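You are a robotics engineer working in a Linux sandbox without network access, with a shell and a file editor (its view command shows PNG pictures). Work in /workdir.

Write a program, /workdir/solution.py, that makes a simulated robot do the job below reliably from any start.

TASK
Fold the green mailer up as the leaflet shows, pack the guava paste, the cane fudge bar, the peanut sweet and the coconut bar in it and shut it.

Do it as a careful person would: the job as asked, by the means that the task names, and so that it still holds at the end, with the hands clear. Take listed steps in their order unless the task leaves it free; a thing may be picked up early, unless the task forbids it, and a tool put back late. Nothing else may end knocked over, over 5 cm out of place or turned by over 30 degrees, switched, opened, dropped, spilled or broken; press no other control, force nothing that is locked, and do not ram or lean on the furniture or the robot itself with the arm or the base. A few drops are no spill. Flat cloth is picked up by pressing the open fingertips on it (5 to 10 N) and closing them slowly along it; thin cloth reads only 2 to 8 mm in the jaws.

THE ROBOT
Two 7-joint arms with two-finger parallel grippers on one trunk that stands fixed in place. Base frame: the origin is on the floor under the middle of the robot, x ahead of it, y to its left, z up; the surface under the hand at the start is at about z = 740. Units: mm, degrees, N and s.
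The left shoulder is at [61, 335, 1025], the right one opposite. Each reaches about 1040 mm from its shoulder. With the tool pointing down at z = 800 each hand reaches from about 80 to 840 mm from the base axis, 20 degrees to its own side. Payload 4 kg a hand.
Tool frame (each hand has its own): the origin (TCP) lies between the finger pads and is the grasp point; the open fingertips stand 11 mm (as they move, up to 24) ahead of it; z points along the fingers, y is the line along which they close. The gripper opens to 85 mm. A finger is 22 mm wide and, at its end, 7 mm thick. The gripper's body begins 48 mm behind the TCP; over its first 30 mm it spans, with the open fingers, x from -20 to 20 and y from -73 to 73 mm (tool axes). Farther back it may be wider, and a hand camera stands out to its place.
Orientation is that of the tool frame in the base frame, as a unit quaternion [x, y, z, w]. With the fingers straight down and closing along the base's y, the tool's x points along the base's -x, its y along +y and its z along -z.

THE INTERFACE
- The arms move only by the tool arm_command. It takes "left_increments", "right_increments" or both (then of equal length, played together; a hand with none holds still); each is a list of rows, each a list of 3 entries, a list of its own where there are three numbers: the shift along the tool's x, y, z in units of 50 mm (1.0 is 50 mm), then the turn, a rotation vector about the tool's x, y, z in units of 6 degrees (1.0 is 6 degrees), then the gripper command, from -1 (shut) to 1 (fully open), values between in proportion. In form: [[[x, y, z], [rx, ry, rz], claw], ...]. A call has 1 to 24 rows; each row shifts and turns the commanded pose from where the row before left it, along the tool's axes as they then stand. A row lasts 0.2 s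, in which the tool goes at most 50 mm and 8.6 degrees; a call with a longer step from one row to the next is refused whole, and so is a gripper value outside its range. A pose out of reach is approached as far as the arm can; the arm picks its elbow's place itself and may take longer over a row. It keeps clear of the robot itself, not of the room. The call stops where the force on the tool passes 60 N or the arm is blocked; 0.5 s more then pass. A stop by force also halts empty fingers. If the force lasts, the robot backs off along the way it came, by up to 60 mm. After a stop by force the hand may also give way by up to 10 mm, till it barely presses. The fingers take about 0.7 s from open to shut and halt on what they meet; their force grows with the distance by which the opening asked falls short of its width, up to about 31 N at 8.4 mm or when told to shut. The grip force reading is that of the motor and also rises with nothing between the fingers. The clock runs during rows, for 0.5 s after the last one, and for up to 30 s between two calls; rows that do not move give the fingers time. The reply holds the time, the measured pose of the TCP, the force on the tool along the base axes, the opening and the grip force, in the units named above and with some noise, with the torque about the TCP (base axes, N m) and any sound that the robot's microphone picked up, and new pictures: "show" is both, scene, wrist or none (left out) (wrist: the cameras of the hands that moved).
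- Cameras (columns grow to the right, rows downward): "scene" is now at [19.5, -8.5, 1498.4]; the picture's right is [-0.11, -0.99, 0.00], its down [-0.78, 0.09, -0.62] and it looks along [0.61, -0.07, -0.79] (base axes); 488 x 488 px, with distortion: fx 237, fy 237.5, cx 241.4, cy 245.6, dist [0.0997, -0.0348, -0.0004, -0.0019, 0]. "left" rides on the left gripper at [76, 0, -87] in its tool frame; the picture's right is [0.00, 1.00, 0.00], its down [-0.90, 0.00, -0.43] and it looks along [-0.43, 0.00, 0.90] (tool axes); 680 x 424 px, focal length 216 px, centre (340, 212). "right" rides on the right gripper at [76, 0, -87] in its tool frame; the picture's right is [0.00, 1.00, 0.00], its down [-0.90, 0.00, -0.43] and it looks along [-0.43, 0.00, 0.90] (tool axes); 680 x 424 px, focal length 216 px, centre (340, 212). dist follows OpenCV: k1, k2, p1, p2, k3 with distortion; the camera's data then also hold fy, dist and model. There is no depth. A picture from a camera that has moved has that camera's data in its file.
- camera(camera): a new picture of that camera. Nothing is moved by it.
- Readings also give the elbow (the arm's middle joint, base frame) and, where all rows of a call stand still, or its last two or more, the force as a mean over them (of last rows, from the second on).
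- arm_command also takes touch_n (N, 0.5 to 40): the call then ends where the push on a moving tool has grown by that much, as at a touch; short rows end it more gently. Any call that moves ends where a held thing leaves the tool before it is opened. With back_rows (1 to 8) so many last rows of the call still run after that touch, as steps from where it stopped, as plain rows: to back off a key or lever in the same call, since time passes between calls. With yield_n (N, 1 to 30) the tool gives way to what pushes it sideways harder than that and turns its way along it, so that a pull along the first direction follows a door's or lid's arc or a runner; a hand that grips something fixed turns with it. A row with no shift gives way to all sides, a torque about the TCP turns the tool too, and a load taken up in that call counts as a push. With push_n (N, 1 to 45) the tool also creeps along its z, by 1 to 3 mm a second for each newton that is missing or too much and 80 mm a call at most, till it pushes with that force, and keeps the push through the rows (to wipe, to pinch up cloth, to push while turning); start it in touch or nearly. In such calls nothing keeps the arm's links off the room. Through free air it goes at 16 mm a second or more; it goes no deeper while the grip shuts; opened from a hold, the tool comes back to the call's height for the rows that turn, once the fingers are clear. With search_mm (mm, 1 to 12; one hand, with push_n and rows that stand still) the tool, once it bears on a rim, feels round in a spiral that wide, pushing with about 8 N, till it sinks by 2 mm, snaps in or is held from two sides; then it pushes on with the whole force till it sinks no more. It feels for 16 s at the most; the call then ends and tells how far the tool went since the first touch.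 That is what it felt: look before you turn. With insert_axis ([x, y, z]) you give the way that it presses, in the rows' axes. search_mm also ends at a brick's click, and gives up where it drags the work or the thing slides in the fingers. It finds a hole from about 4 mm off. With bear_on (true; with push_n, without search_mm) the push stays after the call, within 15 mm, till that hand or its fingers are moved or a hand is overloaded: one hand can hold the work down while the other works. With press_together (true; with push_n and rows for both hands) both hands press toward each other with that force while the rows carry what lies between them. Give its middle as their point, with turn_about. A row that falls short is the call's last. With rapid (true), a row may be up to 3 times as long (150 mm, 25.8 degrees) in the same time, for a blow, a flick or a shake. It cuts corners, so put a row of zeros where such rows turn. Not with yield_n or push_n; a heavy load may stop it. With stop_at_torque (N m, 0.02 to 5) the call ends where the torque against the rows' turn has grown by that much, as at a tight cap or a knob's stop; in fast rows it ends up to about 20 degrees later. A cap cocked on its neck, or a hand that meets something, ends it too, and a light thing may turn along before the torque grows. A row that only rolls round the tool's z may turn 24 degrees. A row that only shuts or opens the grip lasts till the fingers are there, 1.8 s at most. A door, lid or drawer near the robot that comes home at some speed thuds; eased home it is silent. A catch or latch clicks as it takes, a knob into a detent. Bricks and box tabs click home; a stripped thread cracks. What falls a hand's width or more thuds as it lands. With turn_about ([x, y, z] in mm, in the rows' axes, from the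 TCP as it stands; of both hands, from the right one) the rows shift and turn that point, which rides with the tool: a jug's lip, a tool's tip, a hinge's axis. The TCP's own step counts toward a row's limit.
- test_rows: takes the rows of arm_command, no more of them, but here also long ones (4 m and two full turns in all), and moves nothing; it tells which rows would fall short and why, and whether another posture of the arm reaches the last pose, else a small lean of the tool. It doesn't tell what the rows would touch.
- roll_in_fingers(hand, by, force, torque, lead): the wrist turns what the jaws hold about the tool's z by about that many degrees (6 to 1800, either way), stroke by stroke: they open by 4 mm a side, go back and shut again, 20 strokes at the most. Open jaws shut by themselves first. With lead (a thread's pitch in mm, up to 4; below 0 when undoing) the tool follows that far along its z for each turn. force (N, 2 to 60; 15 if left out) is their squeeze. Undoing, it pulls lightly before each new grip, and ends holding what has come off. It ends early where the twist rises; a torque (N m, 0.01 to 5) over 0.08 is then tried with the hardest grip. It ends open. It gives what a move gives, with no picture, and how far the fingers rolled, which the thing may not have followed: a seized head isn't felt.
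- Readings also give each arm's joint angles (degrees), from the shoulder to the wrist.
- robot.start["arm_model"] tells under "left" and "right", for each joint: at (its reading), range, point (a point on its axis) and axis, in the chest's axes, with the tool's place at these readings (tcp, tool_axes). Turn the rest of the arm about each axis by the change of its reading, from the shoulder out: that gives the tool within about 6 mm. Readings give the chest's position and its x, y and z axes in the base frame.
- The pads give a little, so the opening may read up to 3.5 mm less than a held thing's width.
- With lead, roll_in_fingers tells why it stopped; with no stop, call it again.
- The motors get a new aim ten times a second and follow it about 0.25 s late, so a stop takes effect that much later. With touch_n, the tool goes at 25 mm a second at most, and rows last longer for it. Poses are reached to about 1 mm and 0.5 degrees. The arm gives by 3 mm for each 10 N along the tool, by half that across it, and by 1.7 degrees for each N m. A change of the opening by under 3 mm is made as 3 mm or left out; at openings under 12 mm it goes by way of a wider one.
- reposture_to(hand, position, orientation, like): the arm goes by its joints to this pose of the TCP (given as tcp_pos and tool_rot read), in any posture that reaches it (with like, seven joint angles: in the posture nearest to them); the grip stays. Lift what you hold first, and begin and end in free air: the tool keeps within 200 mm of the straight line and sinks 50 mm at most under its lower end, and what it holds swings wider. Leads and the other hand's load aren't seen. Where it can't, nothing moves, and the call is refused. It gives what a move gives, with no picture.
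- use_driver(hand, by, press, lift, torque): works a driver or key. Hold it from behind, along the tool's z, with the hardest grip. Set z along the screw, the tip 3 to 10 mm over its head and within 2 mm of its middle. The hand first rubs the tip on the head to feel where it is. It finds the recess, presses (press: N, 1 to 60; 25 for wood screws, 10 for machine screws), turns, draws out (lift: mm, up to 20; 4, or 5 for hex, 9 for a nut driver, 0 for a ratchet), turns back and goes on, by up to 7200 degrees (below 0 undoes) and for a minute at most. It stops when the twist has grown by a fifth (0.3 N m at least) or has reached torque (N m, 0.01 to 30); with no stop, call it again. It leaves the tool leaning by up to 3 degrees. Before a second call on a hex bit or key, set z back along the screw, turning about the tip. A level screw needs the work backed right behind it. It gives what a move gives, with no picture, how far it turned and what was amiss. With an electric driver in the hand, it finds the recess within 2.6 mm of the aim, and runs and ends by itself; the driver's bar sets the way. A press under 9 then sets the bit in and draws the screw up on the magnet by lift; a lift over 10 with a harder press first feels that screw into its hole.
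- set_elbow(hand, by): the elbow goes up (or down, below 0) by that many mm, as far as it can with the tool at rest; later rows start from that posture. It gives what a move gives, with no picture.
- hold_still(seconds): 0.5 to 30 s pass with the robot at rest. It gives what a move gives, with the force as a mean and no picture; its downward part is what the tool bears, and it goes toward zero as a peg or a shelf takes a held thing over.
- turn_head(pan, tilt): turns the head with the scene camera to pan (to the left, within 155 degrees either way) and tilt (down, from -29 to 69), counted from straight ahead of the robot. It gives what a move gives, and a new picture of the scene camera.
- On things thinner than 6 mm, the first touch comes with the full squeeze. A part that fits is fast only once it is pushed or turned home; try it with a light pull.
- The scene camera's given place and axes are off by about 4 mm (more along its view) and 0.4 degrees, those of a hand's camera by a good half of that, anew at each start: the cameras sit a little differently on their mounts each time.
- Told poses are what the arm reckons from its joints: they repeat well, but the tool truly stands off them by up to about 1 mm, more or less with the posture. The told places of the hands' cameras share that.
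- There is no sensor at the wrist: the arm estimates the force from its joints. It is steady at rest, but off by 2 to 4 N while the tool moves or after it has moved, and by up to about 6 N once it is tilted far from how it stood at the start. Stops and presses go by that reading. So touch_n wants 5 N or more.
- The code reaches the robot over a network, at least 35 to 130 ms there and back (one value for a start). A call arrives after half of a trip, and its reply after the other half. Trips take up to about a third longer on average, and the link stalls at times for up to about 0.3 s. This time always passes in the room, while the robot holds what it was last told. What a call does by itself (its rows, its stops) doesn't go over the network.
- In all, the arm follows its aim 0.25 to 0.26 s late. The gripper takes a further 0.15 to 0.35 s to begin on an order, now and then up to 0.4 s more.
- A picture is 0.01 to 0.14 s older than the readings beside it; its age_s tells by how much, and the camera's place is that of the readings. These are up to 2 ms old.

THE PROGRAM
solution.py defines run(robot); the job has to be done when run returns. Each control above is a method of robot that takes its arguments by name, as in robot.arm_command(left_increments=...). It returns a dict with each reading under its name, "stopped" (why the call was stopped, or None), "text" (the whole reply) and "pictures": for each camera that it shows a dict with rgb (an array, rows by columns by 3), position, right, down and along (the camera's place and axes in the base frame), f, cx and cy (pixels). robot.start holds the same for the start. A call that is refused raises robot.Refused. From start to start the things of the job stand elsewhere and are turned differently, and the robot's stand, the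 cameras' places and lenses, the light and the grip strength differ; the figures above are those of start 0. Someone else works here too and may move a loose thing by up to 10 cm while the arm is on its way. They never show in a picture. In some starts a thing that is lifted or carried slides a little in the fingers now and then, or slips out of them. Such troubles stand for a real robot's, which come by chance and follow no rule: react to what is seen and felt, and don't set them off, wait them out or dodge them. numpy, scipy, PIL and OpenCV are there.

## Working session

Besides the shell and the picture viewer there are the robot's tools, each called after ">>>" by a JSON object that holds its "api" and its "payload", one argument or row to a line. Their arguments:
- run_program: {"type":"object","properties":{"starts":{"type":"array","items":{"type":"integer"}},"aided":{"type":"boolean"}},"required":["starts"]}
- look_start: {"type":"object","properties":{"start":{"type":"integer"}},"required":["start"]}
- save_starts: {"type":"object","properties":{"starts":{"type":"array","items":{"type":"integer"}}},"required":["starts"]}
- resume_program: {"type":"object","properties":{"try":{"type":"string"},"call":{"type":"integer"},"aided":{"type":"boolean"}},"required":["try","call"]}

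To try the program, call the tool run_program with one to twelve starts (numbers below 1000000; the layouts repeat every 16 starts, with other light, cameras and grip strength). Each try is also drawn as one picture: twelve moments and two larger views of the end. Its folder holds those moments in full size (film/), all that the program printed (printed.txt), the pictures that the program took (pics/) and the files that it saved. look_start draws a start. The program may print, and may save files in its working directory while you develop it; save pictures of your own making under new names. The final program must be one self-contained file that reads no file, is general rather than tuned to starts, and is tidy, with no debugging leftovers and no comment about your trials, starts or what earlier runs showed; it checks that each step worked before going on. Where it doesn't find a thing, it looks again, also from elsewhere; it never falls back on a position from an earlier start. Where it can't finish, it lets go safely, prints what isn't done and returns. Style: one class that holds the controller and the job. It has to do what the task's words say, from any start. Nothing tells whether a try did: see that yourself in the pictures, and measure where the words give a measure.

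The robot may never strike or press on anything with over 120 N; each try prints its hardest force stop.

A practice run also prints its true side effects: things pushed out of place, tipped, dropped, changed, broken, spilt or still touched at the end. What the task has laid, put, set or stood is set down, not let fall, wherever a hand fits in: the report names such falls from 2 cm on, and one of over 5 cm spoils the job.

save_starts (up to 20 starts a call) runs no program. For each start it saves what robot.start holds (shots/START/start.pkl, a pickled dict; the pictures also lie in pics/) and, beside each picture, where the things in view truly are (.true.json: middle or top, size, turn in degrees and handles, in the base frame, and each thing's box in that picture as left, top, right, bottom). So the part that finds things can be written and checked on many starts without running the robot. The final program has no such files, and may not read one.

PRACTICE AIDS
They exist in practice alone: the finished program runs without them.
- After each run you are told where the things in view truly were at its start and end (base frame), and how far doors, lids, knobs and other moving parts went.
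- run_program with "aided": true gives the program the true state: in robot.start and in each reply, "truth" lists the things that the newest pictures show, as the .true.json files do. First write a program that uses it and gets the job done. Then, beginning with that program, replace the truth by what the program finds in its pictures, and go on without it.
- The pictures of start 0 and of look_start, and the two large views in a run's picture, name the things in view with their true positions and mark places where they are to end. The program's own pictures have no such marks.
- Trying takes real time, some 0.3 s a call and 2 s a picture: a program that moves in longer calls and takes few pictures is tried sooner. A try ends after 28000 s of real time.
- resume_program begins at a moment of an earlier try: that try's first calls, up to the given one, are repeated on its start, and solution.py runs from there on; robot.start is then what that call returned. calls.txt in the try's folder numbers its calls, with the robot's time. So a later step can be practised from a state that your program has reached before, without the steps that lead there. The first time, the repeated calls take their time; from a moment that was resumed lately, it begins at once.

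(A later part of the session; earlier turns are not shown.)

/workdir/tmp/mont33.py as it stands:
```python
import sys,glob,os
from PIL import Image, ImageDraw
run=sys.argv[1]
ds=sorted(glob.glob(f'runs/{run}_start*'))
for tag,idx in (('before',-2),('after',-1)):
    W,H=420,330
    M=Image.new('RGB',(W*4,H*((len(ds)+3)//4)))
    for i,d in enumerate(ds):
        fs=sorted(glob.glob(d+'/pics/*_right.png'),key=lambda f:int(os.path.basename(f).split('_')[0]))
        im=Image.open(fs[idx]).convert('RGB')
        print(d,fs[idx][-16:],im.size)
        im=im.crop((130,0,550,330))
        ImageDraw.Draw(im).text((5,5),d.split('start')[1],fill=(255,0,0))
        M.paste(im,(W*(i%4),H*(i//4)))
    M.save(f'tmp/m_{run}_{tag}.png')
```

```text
truly, at the end (base frame, mm): green mailer left wall top middle [590.0, 89.0, 800.0], turned to 85.3 degrees (shut 90.0, open 0.0); green mailer right wall top middle [595.0, -91.0, 799.0], turned to 93.4 degrees (shut 90.0, open 0.0); green mailer right outer wall middle [595.0, -95.0, 771.0], turned to 89.5 degrees (shut 90.0, open 0.0); green mailer left outer wall middle [589.0, 92.0, 771.0], turned to 89.5 degrees (shut 90.0, open 0.0); green mailer right lid wing middle [596.0, -83.0, 776.0], turned to 88.9 degrees (shut 90.0, open 0.0); green mailer left lid wing middle [591.0, 81.0, 776.0], turned to 88.9 degrees (shut 90.0, open 0.0); green mailer left inner wall middle [590.0, 85.0, 772.0], turned to 94.0 degrees (shut 90.0, open 0.0); green mailer right inner wall middle [595.0, -87.0, 771.0], turned to 85.9 degrees (shut 90.0, open 0.0); green mailer lid middle [593.0, -1.0, 797.0], turned to 91.5 degrees (shut 90.0, open 0.0); green mailer back wall middle [646.0, 0.0, 771.0], turned to 91.0 degrees (shut 90.0, open 0.0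); green mailer front wall middle [538.0, -3.0, 770.0], turned to 89.3 degrees (shut 90.0, open 0.0); green mailer tuck flap middle [541.0, -3.0, 769.0], turned to 88.0 degrees (shut 90.0, open 0.0); clothes brush middle [560.0, -620.0, 755.0], turned -82.0 degrees
truly, parts that move: green mailer right inner wall turns from 90 (shut) to 0 (open) degrees: 0 at the start, 0 to 107.2 on the way, 85.9 at the end; green mailer right wall top turns from 90 (shut) to 0 (open) degrees: 0 at the start, 0 to 98.9 on the way, 93.4 at the end; green mailer right outer wall turns from 90 (shut) to 0 (open) degrees: -0 at the start, -0 to 90.5 on the way, 89.5 at the end; green mailer right front ear turns from 90 (shut) to 0 (open) degrees: -0 at the start, -27.9 to 172 on the way, 89.5 at the end; green mailer right back ear turns from 90 (shut) to 0 (open) degrees: 0 at the start, -27 to 169.6 on the way, 89.5 at the end; green mailer left front ear turns from 90 (shut) to 0 (open) degrees: -0 at the start, -27.9 to 171.2 on the way, 89.5 at the end; green mailer left wall top turns from 90 (shut) to 0 (open) degrees: 0 at the start, 0 to 95.3 on the way, 85.3 at the end; green mailer left inner wall turns from 90 (shut) to 0 (open) degrees: 0 at the start, 0 to 108.6 on the way, 94 at the end
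The mailer is folded, packed and shut.

start 211: the program ran to its end; ended at 710 s after 403 calls; force stops 0; side effects: none; picture: runs/065_start211/film.png
truly, at the start (base frame, mm): green mailer middle [543.0, -52.0, 741.0], turned -80.0 degrees; guava paste middle [770.0, 221.0, 750.0], turned -34.0 degrees; green mailer inside top [547.0, -51.0, 743.0], turned -80.0 degrees; cane fudge bar middle [482.0, 336.0, 750.0], turned -71.0 degrees; peanut sweet middle [728.0, -284.0, 749.0], turned -154.0 degrees; coconut bar middle [591.0, -328.0, 749.0], turned -46.0 degrees; green mailer right inner wall middle [576.0, -236.0, 741.0], turned to 0.0 degrees (shut 90.0, open 0.0); green mailer right wall top middle [570.0, -204.0, 741.0], turned to 0.0 degrees (shut 90.0, open 0.0); green mailer right front ear middle [483.0, -178.0, 741.0], turned to -0.0 degrees (shut 90.0, open 0.0); green mailer right outer wall middle [565.0, -173.0, 741.0], turned to -0.0 degrees (shut 90.0, open 0.0); green mailer left inner wall middle [510.0, 132.0, 741.0], turned to 0.0 degrees (shut 90.0, open 0.0); green mailer left wall top middle [516.0, 101.0, 741.0], turned to 0.0 degrees (shut 90.0, open 0.0); green mailer left outer wall middle [521.0, 69.0, 741.0], turned to -0.0 degrees (shut 90.0, open 0.0); green mailer right back ear middle [643.0, -149.0, 741.0], turned to 0.0 degrees (shut 90.0, open 0.0); green mailer left back ear middle [603.0, 74.0, 741.0], turned to 0.0 degrees (shut 90.0, open 0.0); green mailer left front ear middle [442.0, 46.0, 741.0], turned to -0.0 degrees (shut 90.0, open 0.0)
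truly, at the end (base frame, mm): green mailer left wall top middle [593.0, 90.0, 800.0], turned to 90.0 degrees (shut 90.0, open 0.0); green mailer right wall top middle [596.0, -90.0, 799.0], turned to 93.1 degrees (shut 90.0, open 0.0); green mailer right outer wall middle [597.0, -94.0, 771.0], turned to 89.5 degrees (shut 90.0, open 0.0); green mailer left outer wall middle [593.0, 93.0, 771.0], turned to 89.5 degrees (shut 90.0, open 0.0); green mailer right lid wing middle [597.0, -83.0, 776.0], turned to 88.9 degrees (shut 90.0, open 0.0); green mailer left lid wing middle [594.0, 82.0, 776.0], turned to 88.9 degrees (shut 90.0, open 0.0); green mailer left inner wall middle [593.0, 86.0, 771.0], turned to 89.3 degrees (shut 90.0, open 0.0); green mailer right inner wall middle [596.0, -87.0, 771.0], turned to 86.2 degrees (shut 90.0, open 0.0); green mailer lid middle [595.0, 0.0, 797.0], turned to 91.4 degrees (shut 90.0, open 0.0); green mailer back wall middle [648.0, 1.0, 771.0], turned to 91.1 degrees (shut 90.0, open 0.0); green mailer front wall middle [540.0, -1.0, 770.0], turned to 89.3 degrees (shut 90.0, open 0.0); green mailer tuck flap middle [543.0, -1.0, 769.0], turned to 88.1 degrees (shut 90.0, open 0.0); clothes brush middle [560.0, -620.0, 755.0], turned -82.0 degrees
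truly, parts that move: green mailer right inner wall turns from 90 (shut) to 0 (open) degrees: 0 at the start, 0 to 107 on the way, 86.2 at the end; green mailer right wall top turns from 90 (shut) to 0 (open) degrees: 0 at the start, 0 to 99.2 on the way, 93.1 at the end; green mailer right front ear turns from 90 (shut) to 0 (open) degrees: -0 at the start, -26.4 to 172 on the way, 89.5 at the end; green mailer right outer wall turns from 90 (shut) to 0 (open) degrees: -0 at the start, -0 to 90.5 on the way, 89.5 at the end; green mailer left inner wall turns from 90 (shut) to 0 (open) degrees: 0 at the start, 0 to 109.4 on the way, 89.3 at the end; green mailer left wall top turns from 90 (shut) to 0 (open) degrees: 0 at the start, 0 to 97.5 on the way, 90 at the end; green mailer left outer wall turns from 90 (shut) to 0 (open) degrees: -0 at the start, -0 to 90.5 on the way, 89.5 at the end; green mailer right back ear turns from 90 (shut) to 0 (open) degrees: 0 at the start, -27.9 to 168.4 on the way, 89.5 at the end
The mailer is folded, packed and shut.

start 212: the program ran to its end; ended at 672 s after 361 calls; force stops 0; side effects: none; picture: runs/065_start212/film.png
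truly, at the start (base frame, mm): green mailer middle [541.0, -27.0, 741.0], turned -94.0 degrees; guava paste middle [527.0, 384.0, 750.0], turned -169.0 degrees; green mailer inside top [545.0, -27.0, 743.0], turned -94.0 degrees; cane fudge bar middle [697.0, 335.0, 750.0], turned 157.0 degrees; peanut sweet middle [769.0, -223.0, 749.0], turned -179.0 degrees; coconut bar middle [585.0, -348.0, 749.0], turned 168.0 degrees; green mailer right outer wall middle [532.0, -149.0, 741.0], turned to -0.0 degrees (shut 90.0, open 0.0); green mailer right wall top middle [530.0, -182.0, 741.0], turned to 0.0 degrees (shut 90.0, open 0.0); green mailer right inner wall middle [528.0, -213.0, 741.0], turned to 0.0 degrees (shut 90.0, open 0.0); green mailer right front ear middle [452.0, -135.0, 741.0], turned to -0.0 degrees (shut 90.0, open 0.0); green mailer right back ear middle [615.0, -146.0, 741.0], turned to 0.0 degrees (shut 90.0, open 0.0); green mailer front wall middle [458.0, -22.0, 741.0], turned to 0.0 degrees (shut 90.0, open 0.0); green mailer back wall middle [624.0, -33.0, 741.0], turned to -0.0 degrees (shut 90.0, open 0.0); green mailer right lid wing middle [698.0, -141.0, 741.0], turned to 0.0 degrees (shut 90.0, open 0.0); green mailer left inner wall middle [553.0, 159.0, 741.0], turned to 0.0 degrees (shut 90.0, open 0.0); green mailer left wall top middle [551.0, 127.0, 741.0], turned to 0.0 degrees (shut 90.0, open 0.0)
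truly, at the end (base frame, mm): green mailer left wall top middle [591.0, 88.0, 799.0], turned to 92.4 degrees (shut 90.0, open 0.0); green mailer right wall top middle [595.0, -93.0, 799.0], turned to 93.4 degrees (shut 90.0, open 0.0); green mailer left outer wall middle [591.0, 91.0, 771.0], turned to 89.5 degrees (shut 90.0, open 0.0); green mailer right outer wall middle [595.0, -96.0, 771.0], turned to 89.5 degrees (shut 90.0, open 0.0); green mailer left lid wing middle [592.0, 80.0, 776.0], turned to 88.9 degrees (shut 90.0, open 0.0); green mailer right lid wing middle [596.0, -85.0, 776.0], turned to 88.9 degrees (shut 90.0, open 0.0); green mailer left inner wall middle [591.0, 84.0, 771.0], turned to 86.9 degrees (shut 90.0, open 0.0); green mailer right inner wall middle [595.0, -89.0, 771.0], turned to 85.9 degrees (shut 90.0, open 0.0); green mailer lid middle [594.0, -2.0, 797.0], turned to 91.5 degrees (shut 90.0, open 0.0); green mailer back wall middle [647.0, -1.0, 771.0], turned to 91.0 degrees (shut 90.0, open 0.0); green mailer front wall middle [539.0, -4.0, 770.0], turned to 89.3 degrees (shut 90.0, open 0.0); green mailer tuck flap middle [542.0, -4.0, 769.0], turned to 88.0 degrees (shut 90.0, open 0.0); clothes brush middle [560.0, -620.0, 755.0], turned -82.0 degrees
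truly, parts that move: green mailer right outer wall turns from 90 (shut) to 0 (open) degrees: -0 at the start, -0 to 90.5 on the way, 89.5 at the end; green mailer right wall top turns from 90 (shut) to 0 (open) degrees: 0 at the start, 0 to 98.6 on the way, 93.4 at the end; green mailer right inner wall turns from 90 (shut) to 0 (open) degrees: 0 at the start, 0 to 108.6 on the way, 85.9 at the end; green mailer right front ear turns from 90 (shut) to 0 (open) degrees: -0 at the start, -27.9 to 172 on the way, 89.5 at the end; green mailer right back ear turns from 90 (shut) to 0 (open) degrees: 0 at the start, -27.6 to 168.8 on the way, 89.5 at the end; green mailer front wall turns from 90 (shut) to 0 (open) degrees: 0 at the start, -2.7 to 146.7 on the way, 89.3 at the end; green mailer back wall turns from 90 (shut) to 0 (open) degrees: -0 at the start, -0.3 to 146.2 on the way, 91 at the end; green mailer right lid wing turns from 90 (shut) to 0 (open) degrees: 0 at the start, 0 to 92.8 on the way, 88.9 at the end
The mailer is folded, packed and shut.

start 213: the program ran to its end; ended at 720 s after 405 calls; force stops 0; side effects: none; picture: runs/065_start213/film.png
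truly, at the start (base frame, mm): green mailer middle [559.0, -18.0, 741.0], turned -108.0 degrees; guava paste middle [643.0, 394.0, 750.0], turned -101.0 degrees; green mailer inside top [563.0, -19.0, 743.0], turned -108.0 degrees; cane fudge bar middle [817.0, 178.0, 750.0], turned -113.0 degrees; peanut sweet middle [481.0, -312.0, 749.0], turned -47.0 degrees; coconut bar middle [742.0, -303.0, 749.0], turned 82.0 degrees; green mailer right inner wall middle [500.0, -195.0, 741.0], turned to 0.0 degrees (shut 90.0, open 0.0); green mailer right wall top middle [510.0, -165.0, 741.0], turned to 0.0 degrees (shut 90.0, open 0.0); green mailer right outer wall middle [520.0, -134.0, 741.0], turned to -0.0 degrees (shut 90.0, open 0.0); green mailer right back ear middle [600.0, -152.0, 741.0], turned to 0.0 degrees (shut 90.0, open 0.0); green mailer right front ear middle [445.0, -100.0, 741.0], turned to -0.0 degrees (shut 90.0, open 0.0); green mailer right lid wing middle [683.0, -168.0, 741.0], turned to 0.0 degrees (shut 90.0, open 0.0); green mailer back wall middle [638.0, -44.0, 741.0], turned to -0.0 degrees (shut 90.0, open 0.0); green mailer front wall middle [480.0, 8.0, 741.0], turned to 0.0 degrees (shut 90.0, open 0.0); green mailer left front ear middle [517.0, 116.0, 741.0], turned to -0.0 degrees (shut 90.0, open 0.0); green mailer lid middle [715.0, -70.0, 741.0], turned to -0.0 degrees (shut 90.0, open 0.0)
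truly, at the end (base frame, mm): green mailer right wall top middle [598.0, -91.0, 799.0], turned to 93.3 degrees (shut 90.0, open 0.0); green mailer left wall top middle [591.0, 90.0, 799.0], turned to 91.5 degrees (shut 90.0, open 0.0); green mailer right outer wall middle [598.0, -94.0, 771.0], turned to 89.5 degrees (shut 90.0, open 0.0); green mailer left outer wall middle [591.0, 93.0, 771.0], turned to 89.5 degrees (shut 90.0, open 0.0); green mailer right lid wing middle [598.0, -83.0, 776.0], turned to 88.9 degrees (shut 90.0, open 0.0); green mailer left lid wing middle [593.0, 82.0, 776.0], turned to 88.9 degrees (shut 90.0, open 0.0); green mailer right inner wall middle [598.0, -87.0, 771.0], turned to 86.0 degrees (shut 90.0, open 0.0); green mailer left inner wall middle [592.0, 86.0, 771.0], turned to 87.8 degrees (shut 90.0, open 0.0); green mailer lid middle [595.0, 0.0, 797.0], turned to 91.5 degrees (shut 90.0, open 0.0); green mailer back wall middle [648.0, 1.0, 771.0], turned to 91.0 degrees (shut 90.0, open 0.0); green mailer front wall middle [540.0, -2.0, 770.0], turned to 89.3 degrees (shut 90.0, open 0.0); green mailer tuck flap middle [543.0, -2.0, 769.0], turned to 88.0 degrees (shut 90.0, open 0.0); leaflet middle [930.0, -94.0, 873.0], turned -86.0 degrees; clothes brush middle [560.0, -620.0, 755.0], turned -82.0 degrees
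truly, parts that move: green mailer right inner wall turns from 90 (shut) to 0 (open) degrees: 0 at the start, 0 to 107.2 on the way, 86 at the end; green mailer right wall top turns from 90 (shut) to 0 (open) degrees: 0 at the start, 0 to 99.2 on the way, 93.3 at the end; green mailer right outer wall turns from 90 (shut) to 0 (open) degrees: -0 at the start, -0 to 90.4 on the way, 89.5 at the end; green mailer right back ear turns from 90 (shut) to 0 (open) degrees: 0 at the start, -27.9 to 170 on the way, 89.5 at the end; green mailer right front ear turns from 90 (shut) to 0 (open) degrees: -0 at the start, -26.5 to 171.1 on the way, 89.5 at the end; green mailer right lid wing turns from 90 (shut) to 0 (open) degrees: 0 at the start, 0 to 93.3 on the way, 88.9 at the end; green mailer back wall turns from 90 (shut) to 0 (open) degrees: -0 at the start, -0.3 to 146.8 on the way, 91 at the end; green mailer front wall turns from 90 (shut) to 0 (open) degrees: 0 at the start, -2.9 to 145.8 on the way, 89.3 at the end
The mailer is folded, packed and shut.

start 214: the program ran to its end; ended at 761 s after 498 calls; force stops 0; side effects: none; picture: runs/065_start214/film.png
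truly, at the start (base frame, mm): green mailer middle [649.0, -67.0, 741.0], turned 57.0 degrees; guava paste middle [517.0, 295.0, 750.0], turned 157.0 degrees; green mailer inside top [646.0, -64.0, 743.0], turned 57.0 degrees; cane fudge bar middle [653.0, 260.0, 750.0], turned 170.0 degrees; peanut sweet middle [700.0, -321.0, 749.0], turned -152.0 degrees; coconut bar middle [478.0, -285.0, 749.0], turned 4.0 degrees; green mailer left inner wall middle [548.0, -223.0, 741.0], turned to 0.0 degrees (shut 90.0, open 0.0); green mailer left wall top middle [565.0, -197.0, 741.0], turned to 0.0 degrees (shut 90.0, open 0.0); green mailer right lid wing middle [566.0, 110.0, 741.0], turned to 0.0 degrees (shut 90.0, open 0.0); green mailer left outer wall middle [582.0, -169.0, 741.0], turned to -0.0 degrees (shut 90.0, open 0.0); green mailer left back ear middle [519.0, -118.0, 741.0], turned to 0.0 degrees (shut 90.0, open 0.0); green mailer tuck flap middle [446.0, 65.0, 741.0], turned to -0.0 degrees (shut 90.0, open 0.0); green mailer left front ear middle [656.0, -206.0, 741.0], turned to -0.0 degrees (shut 90.0, open 0.0); green mailer left lid wing middle [454.0, -63.0, 741.0], turned to 0.0 degrees (shut 90.0, open 0.0); green mailer lid middle [511.0, 23.0, 741.0], turned to -0.0 degrees (shut 90.0, open 0.0); green mailer right back ear middle [642.0, 73.0, 741.0], turned to 0.0 degrees (shut 90.0, open 0.0)
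truly, at the end (base frame, mm): green mailer left wall top middle [592.0, 88.0, 799.0], turned to 92.9 degrees (shut 90.0, open 0.0); green mailer right wall top middle [597.0, -93.0, 799.0], turned to 92.7 degrees (shut 90.0, open 0.0); green mailer left outer wall middle [592.0, 91.0, 771.0], turned to 89.5 degrees (shut 90.0, open 0.0); green mailer right outer wall middle [597.0, -96.0, 771.0], turned to 89.5 degrees (shut 90.0, open 0.0); green mailer left lid wing middle [594.0, 80.0, 776.0], turned to 88.9 degrees (shut 90.0, open 0.0); green mailer right lid wing middle [598.0, -85.0, 776.0], turned to 88.9 degrees (shut 90.0, open 0.0); green mailer left inner wall middle [593.0, 84.0, 771.0], turned to 86.4 degrees (shut 90.0, open 0.0); green mailer right inner wall middle [597.0, -89.0, 771.0], turned to 86.6 degrees (shut 90.0, open 0.0); green mailer lid middle [595.0, -2.0, 797.0], turned to 91.5 degrees (shut 90.0, open 0.0); green mailer back wall middle [648.0, -1.0, 771.0], turned to 91.0 degrees (shut 90.0, open 0.0); green mailer front wall middle [540.0, -4.0, 770.0], turned to 89.3 degrees (shut 90.0, open 0.0); green mailer tuck flap middle [543.0, -4.0, 769.0], turned to 88.0 degrees (shut 90.0, open 0.0); leaflet middle [953.0, -98.0, 873.0], turned -92.0 degrees; clothes brush middle [560.0, -620.0, 755.0], turned -82.0 degrees
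truly, parts that move: green mailer left inner wall turns from 90 (shut) to 0 (open) degrees: 0 at the start, 0 to 108.5 on the way, 86.4 at the end; green mailer left wall top turns from 90 (shut) to 0 (open) degrees: 0 at the start, 0 to 97.7 on the way, 92.9 at the end; green mailer right lid wing turns from 90 (shut) to 0 (open) degrees: 0 at the start, 0 to 91.9 on the way, 88.9 at the end; green mailer left outer wall turns from 90 (shut) to 0 (open) degrees: -0 at the start, -0 to 90.5 on the way, 89.5 at the end; green mailer left back ear turns from 90 (shut) to 0 (open) degrees: 0 at the start, -27.9 to 170.8 on the way, 89.5 at the end; green mailer tuck flap turns from 90 (shut) to 0 (open) degrees: -0 at the start, -0.9 to 111.2 on the way, 88 at the end; green mailer left front ear turns from 90 (shut) to 0 (open) degrees: -0 at the start, -25.3 to 172 on the way, 89.5 at the end; green mailer left lid wing turns from 90 (shut) to 0 (open) degrees: 0 at the start, -0.4 to 93 on the way, 88.9 at the end
The mailer is folded, packed and shut.

start 215: the program ran to its end; ended at 660 s after 377 calls; force stops 0; side effects: none; picture: runs/065_start215/film.png
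truly, at the start (base frame, mm): green mailer middle [572.0, -114.0, 741.0], turned -75.0 degrees; guava paste middle [535.0, 185.0, 750.0], turned -59.0 degrees; green mailer inside top [576.0, -113.0, 743.0], turned -75.0 degrees; cane fudge bar middle [714.0, 202.0, 750.0], turned 14.0 degrees; peanut sweet middle [520.0, -349.0, 749.0], turned -44.0 degrees; coconut bar middle [773.0, -356.0, 749.0], turned -69.0 degrees; green mailer right front ear middle [523.0, -245.0, 741.0], turned to -0.0 degrees (shut 90.0, open 0.0); green mailer right inner wall middle [621.0, -294.0, 741.0], turned to 0.0 degrees (shut 90.0, open 0.0); green mailer right wall top middle [613.0, -264.0, 741.0], turned to 0.0 degrees (shut 90.0, open 0.0); green mailer right outer wall middle [604.0, -232.0, 741.0], turned to -0.0 degrees (shut 90.0, open 0.0); green mailer right back ear middle [681.0, -202.0, 741.0], turned to 0.0 degrees (shut 90.0, open 0.0); green mailer left inner wall middle [523.0, 66.0, 741.0], turned to 0.0 degrees (shut 90.0, open 0.0); green mailer front wall middle [492.0, -136.0, 741.0], turned to 0.0 degrees (shut 90.0, open 0.0); green mailer left wall top middle [531.0, 35.0, 741.0], turned to 0.0 degrees (shut 90.0, open 0.0); green mailer left outer wall middle [540.0, 4.0, 741.0], turned to -0.0 degrees (shut 90.0, open 0.0); green mailer left back ear middle [621.0, 17.0, 741.0], turned to 0.0 degrees (shut 90.0, open 0.0)
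truly, at the end (base frame, mm): green mailer right wall top middle [598.0, -89.0, 799.0], turned to 92.4 degrees (shut 90.0, open 0.0); green mailer left wall top middle [592.0, 91.0, 800.0], turned to 86.7 degrees (shut 90.0, open 0.0); green mailer right outer wall middle [598.0, -92.0, 771.0], turned to 89.5 degrees (shut 90.0, open 0.0); green mailer left outer wall middle [592.0, 95.0, 771.0], turned to 89.5 degrees (shut 90.0, open 0.0); green mailer right lid wing middle [598.0, -81.0, 776.0], turned to 88.9 degrees (shut 90.0, open 0.0); green mailer left lid wing middle [593.0, 83.0, 776.0], turned to 88.9 degrees (shut 90.0, open 0.0); green mailer right inner wall middle [598.0, -85.0, 771.0], turned to 86.9 degrees (shut 90.0, open 0.0); green mailer left inner wall middle [592.0, 87.0, 771.0], turned to 92.6 degrees (shut 90.0, open 0.0); green mailer lid middle [596.0, 1.0, 797.0], turned to 91.5 degrees (shut 90.0, open 0.0); green mailer back wall middle [648.0, 3.0, 771.0], turned to 91.0 degrees (shut 90.0, open 0.0); green mailer front wall middle [541.0, -1.0, 770.0], turned to 89.3 degrees (shut 90.0, open 0.0); green mailer tuck flap middle [544.0, 0.0, 769.0], turned to 88.0 degrees (shut 90.0, open 0.0); leaflet middle [956.0, -212.0, 873.0], turned -93.0 degrees
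truly, parts that move: green mailer right front ear turns from 90 (shut) to 0 (open) degrees: -0 at the start, -26 to 170.4 on the way, 89.5 at the end; green mailer right inner wall turns from 90 (shut) to 0 (open) degrees: 0 at the start, 0 to 109.5 on the way, 86.9 at the end; green mailer right wall top turns from 90 (shut) to 0 (open) degrees: 0 at the start, 0 to 98.9 on the way, 92.4 at the end; green mailer right outer wall turns from 90 (shut) to 0 (open) degrees: -0 at the start, -0 to 90.4 on the way, 89.5 at the end; green mailer right back ear turns from 90 (shut) to 0 (open) degrees: 0 at the start, -26.7 to 169.8 on the way, 89.5 at the end; green mailer left inner wall turns from 90 (shut) to 0 (open) degrees: 0 at the start, 0 to 109.1 on the way, 92.6 at the end; green mailer front wall turns from 90 (shut) to 0 (open) degrees: 0 at the start, -2.7 to 145.6 on the way, 89.3 at the end; green mailer left wall top turns from 90 (shut) to 0 (open) degrees: 0 at the start, 0 to 93.4 on the way, 86.7 at the end
The mailer is folded, packed and shut.

start 219: the program ran to its end; ended at 724 s after 413 calls; force stops 0; side effects: none; picture: runs/065_start219/film.png
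truly, at the start (base frame, mm): green mailer middle [570.0, -106.0, 741.0], turned -111.0 degrees; guava paste middle [833.0, 140.0, 750.0], turned -118.0 degrees; green mailer inside top [574.0, -107.0, 743.0], turned -111.0 degrees; cane fudge bar middle [632.0, 192.0, 750.0], turned -99.0 degrees; peanut sweet middle [635.0, -471.0, 749.0], turned -76.0 degrees; coconut bar middle [829.0, -419.0, 749.0], turned 19.0 degrees; green mailer right inner wall middle [503.0, -280.0, 741.0], turned to 0.0 degrees (shut 90.0, open 0.0); green mailer right wall top middle [514.0, -250.0, 741.0], turned to 0.0 degrees (shut 90.0, open 0.0); green mailer right outer wall middle [526.0, -220.0, 741.0], turned to -0.0 degrees (shut 90.0, open 0.0); green mailer right back ear middle [605.0, -241.0, 741.0], turned to 0.0 degrees (shut 90.0, open 0.0); green mailer right front ear middle [453.0, -182.0, 741.0], turned to -0.0 degrees (shut 90.0, open 0.0); green mailer left front ear middle [535.0, 30.0, 741.0], turned to -0.0 degrees (shut 90.0, open 0.0); green mailer left inner wall middle [638.0, 68.0, 741.0], turned to 0.0 degrees (shut 90.0, open 0.0); green mailer left wall top middle [626.0, 39.0, 741.0], turned to 0.0 degrees (shut 90.0, open 0.0); green mailer left outer wall middle [615.0, 8.0, 741.0], turned to -0.0 degrees (shut 90.0, open 0.0); green mailer right lid wing middle [687.0, -262.0, 741.0], turned to 0.0 degrees (shut 90.0, open 0.0)
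truly, at the end (base frame, mm): green mailer left wall top middle [593.0, 87.0, 799.0], turned to 92.0 degrees (shut 90.0, open 0.0); green mailer right wall top middle [598.0, -93.0, 800.0], turned to 90.0 degrees (shut 90.0, open 0.0); green mailer left outer wall middle [593.0, 91.0, 771.0], turned to 89.5 degrees (shut 90.0, open 0.0); green mailer right outer wall middle [598.0, -96.0, 771.0], turned to 89.5 degrees (shut 90.0, open 0.0); green mailer left lid wing middle [594.0, 80.0, 776.0], turned to 88.9 degrees (shut 90.0, open 0.0); green mailer right lid wing middle [599.0, -85.0, 776.0], turned to 88.9 degrees (shut 90.0, open 0.0); green mailer left inner wall middle [593.0, 84.0, 771.0], turned to 87.3 degrees (shut 90.0, open 0.0); green mailer right inner wall middle [598.0, -89.0, 771.0], turned to 89.3 degrees (shut 90.0, open 0.0); green mailer lid middle [596.0, -3.0, 797.0], turned to 91.5 degrees (shut 90.0, open 0.0); green mailer back wall middle [649.0, -1.0, 771.0], turned to 91.0 degrees (shut 90.0, open 0.0); green mailer front wall middle [541.0, -4.0, 770.0], turned to 89.3 degrees (shut 90.0, open 0.0); green mailer tuck flap middle [544.0, -4.0, 769.0], turned to 88.0 degrees (shut 90.0, open 0.0)
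truly, parts that move: green mailer right inner wall turns from 90 (shut) to 0 (open) degrees: 0 at the start, 0 to 108.9 on the way, 89.3 at the end; green mailer right wall top turns from 90 (shut) to 0 (open) degrees: 0 at the start, 0 to 98.8 on the way, 90 at the end; green mailer right outer wall turns from 90 (shut) to 0 (open) degrees: -0 at the start, -0 to 90.4 on the way, 89.5 at the end; green mailer right back ear turns from 90 (shut) to 0 (open) degrees: 0 at the start, -27.9 to 168.8 on the way, 89.5 at the end; green mailer right front ear turns from 90 (shut) to 0 (open) degrees: -0 at the start, -22.4 to 171.2 on the way, 89.5 at the end; green mailer left front ear turns from 90 (shut) to 0 (open) degrees: -0 at the start, -22.4 to 171.4 on the way, 89.5 at the end; green mailer left inner wall turns from 90 (shut) to 0 (open) degrees: 0 at the start, 0 to 108.9 on the way, 87.3 at the end; green mailer left wall top turns from 90 (shut) to 0 (open) degrees: 0 at the start, 0 to 95.5 on the way, 92 at the end
The mailer is folded, packed and shut.
```

```bash
cd /workdir && python3 tmp/mont33.py 065 >/dev/null; cat tmp/slips.py; cmp solution.py tmp/solution_065.py && cmp solution.py runs/065_start219/solution.py && echo same
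```

```text
import glob,re,collections
C=collections.Counter(); packs=0; runs=0
for f in sorted(glob.glob('runs/0*/log.txt')):
    L=open(f).read().split('\n')
    if not any(l.startswith('[pack_sweet') for l in L): continue
    runs+=1
    for i,l in enumerate(L):
        if 'held thing' in l:
            nx=next((x for x in L[i+1:] if x.startswith('[')),'')
            w=nx[1:].split(':')[0]
            if w in('take','pack_sweet','shift_sweet'):
                k=0
                for x in L[i-1::-1]:
                    if x.startswith('[take') : break
                    if x.startswith('['+w): k+=1
                C[w,k]+=1
                if w=='pack_sweet' and k>1: print(f,k,l.strip()[:40],[x for x in L[i+1:i+7] if 'sight' in x])
print(runs,sorted(C.items()))
same
```

View /workdir/tmp/m_065_before.png

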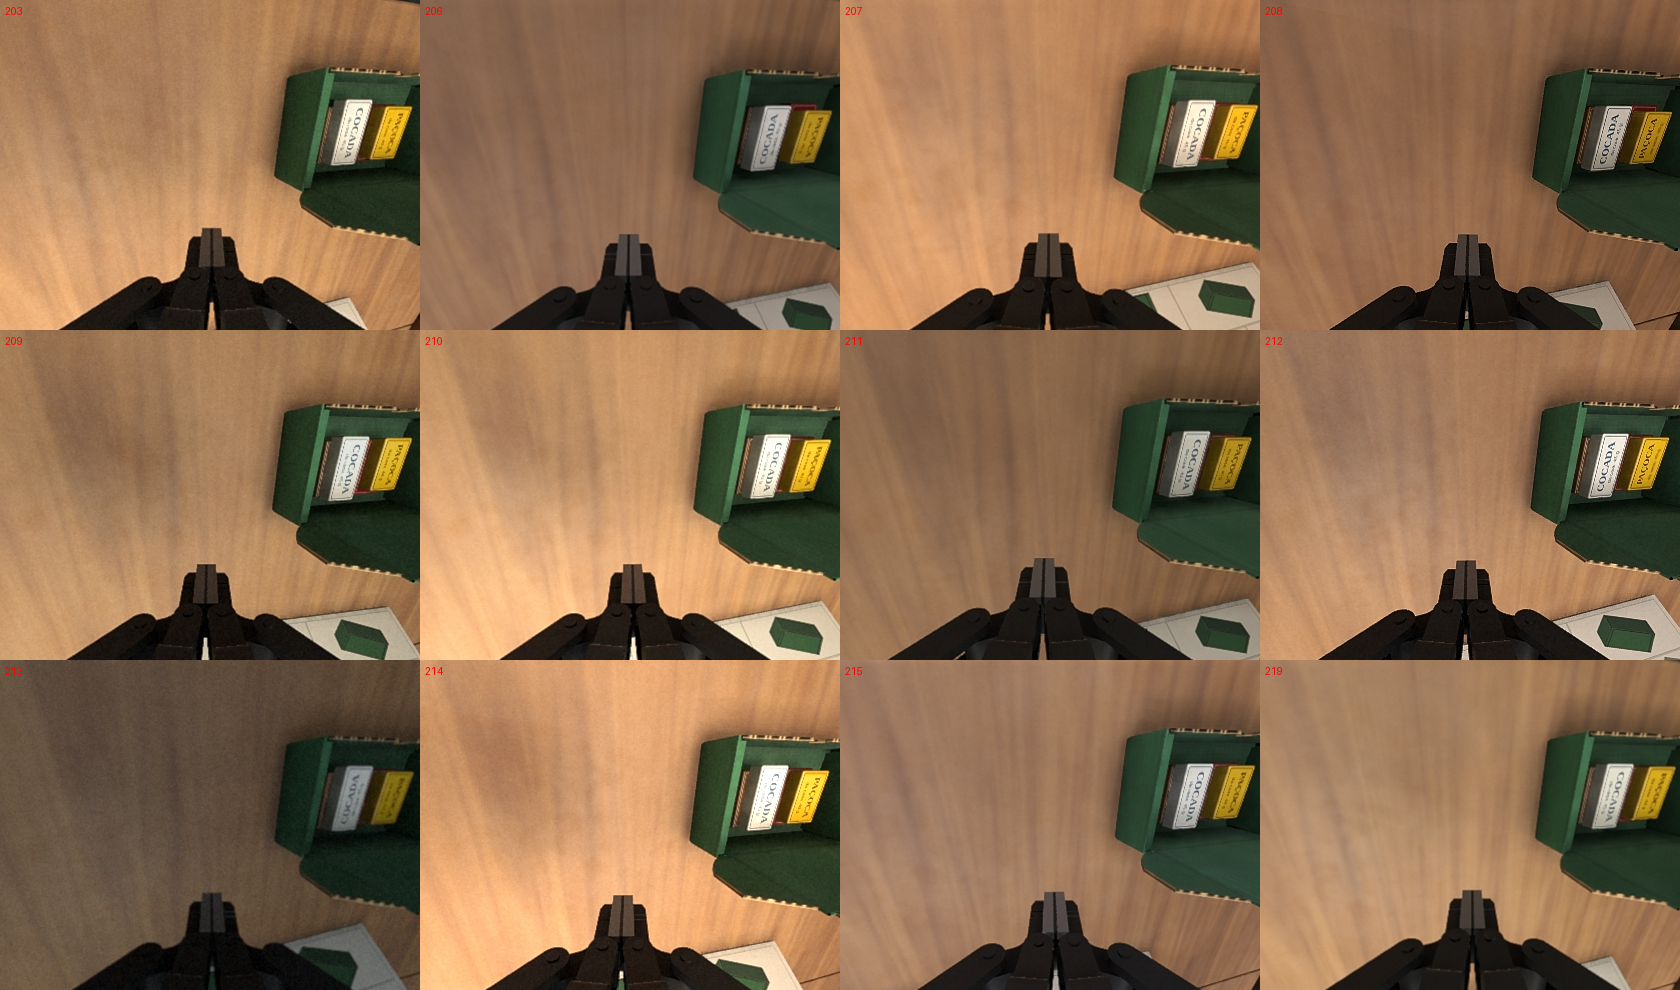

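View /workdir/tmp/m_065_after.png

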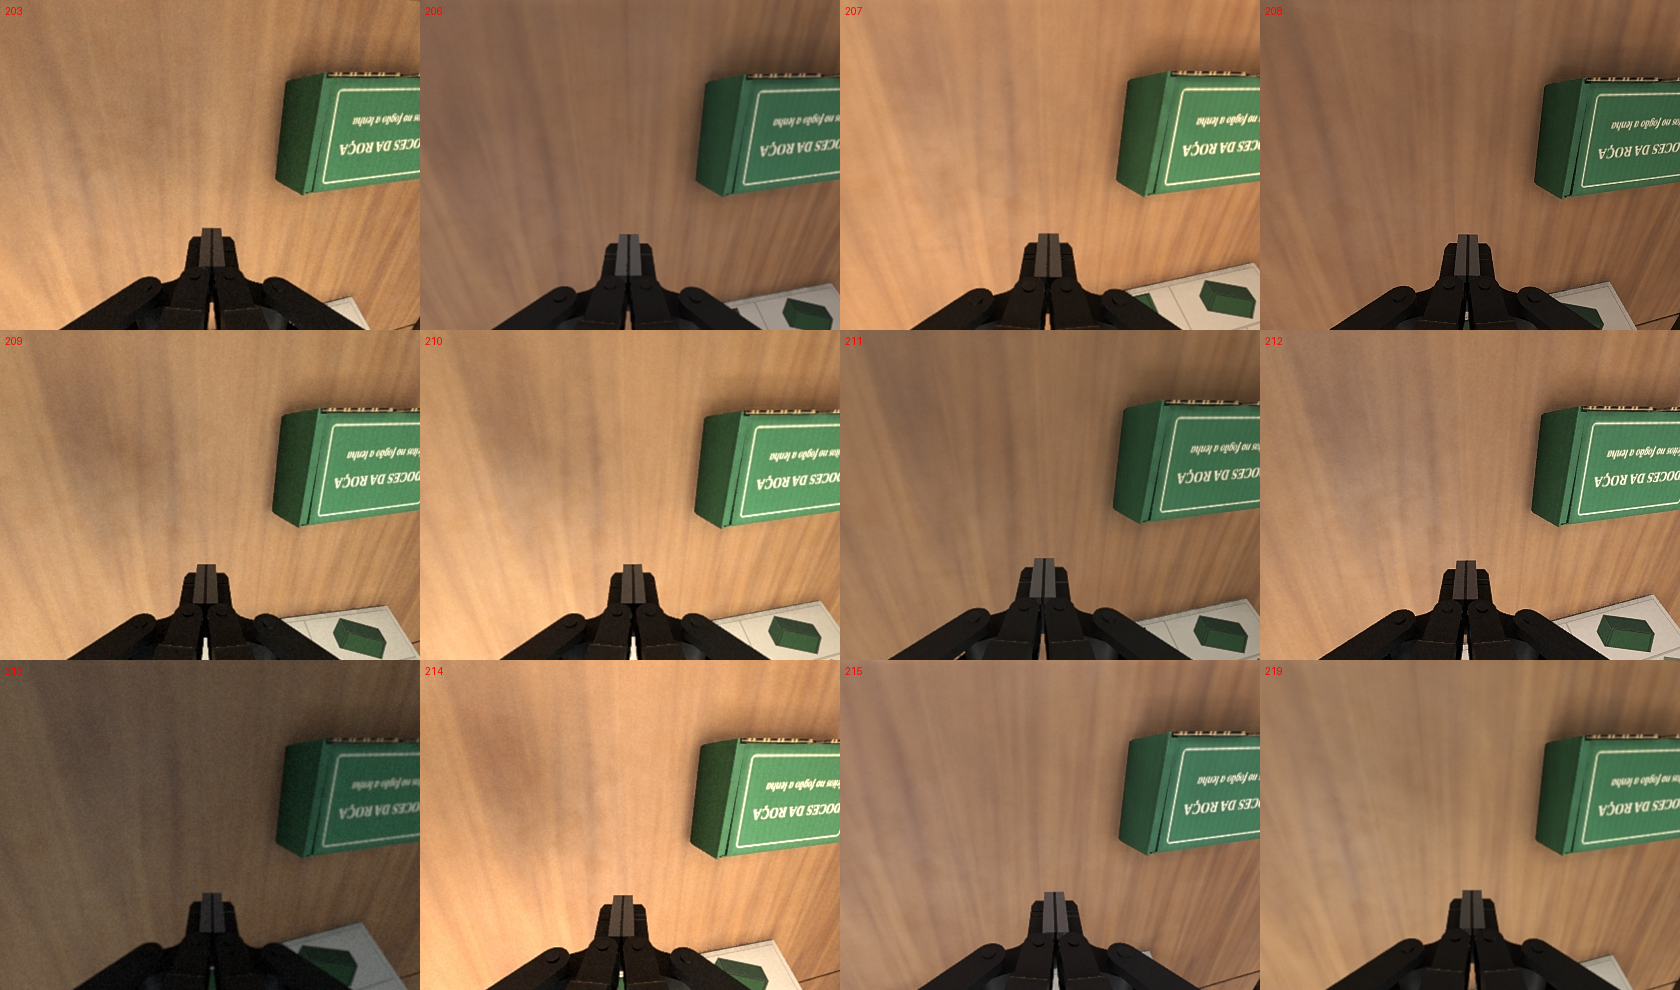

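```bash
cd /workdir; cmp solution.py tmp/solution_065.py && echo same; wc -l solution.py; python3 -m py_compile solution.py && echo ok; grep -n -i -E "open\(|imwrite|np\.save|pickle|truth|debug|trial|start [0-9]|run [0-9]" solution.py; ls; ls tries 2>/dev/null | tail -15
```

```text
same
1433 solution.py
ok
__pycache__
dev
f2.sh
flt.sh
jt.py
lg.sh
mk.sh
mont.py
pics
rl.sh
runs
sa.sh
sg.sh
shots
solution.py
src
start0
sur
tmp
```

```bash
cd /workdir; ls runs | tail -20; for d in runs/065*; do echo "== $d"; ls $d | head -20; done 2>/dev/null | head -60
```

```text
064_start198
064_start199
064_start200
064_start201
064_start202
064_start203
064_start204
064_start205
065_start203
065_start206
065_start207
065_start208
065_start209
065_start210
065_start211
065_start212
065_start213
065_start214
065_start215
065_start219
== runs/065_start203
calls.txt
film
film.png
pics
printed.txt
solution.py
== runs/065_start206
calls.txt
film
film.png
pics
printed.txt
solution.py
== runs/065_start207
calls.txt
film
film.png
pics
printed.txt
solution.py
== runs/065_start208
calls.txt
film
film.png
pics
printed.txt
solution.py
== runs/065_start209
calls.txt
film
film.png
pics
printed.txt
solution.py
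== runs/065_start210
calls.txt
film
film.png
pics
printed.txt
solution.py
== runs/065_start211
calls.txt
film
film.png
pics
printed.txt
solution.py
== runs/065_start212
calls.txt
film
film.png
pics
printed.txt
solution.py
== runs/065_start213
calls.txt
film
film.png
```

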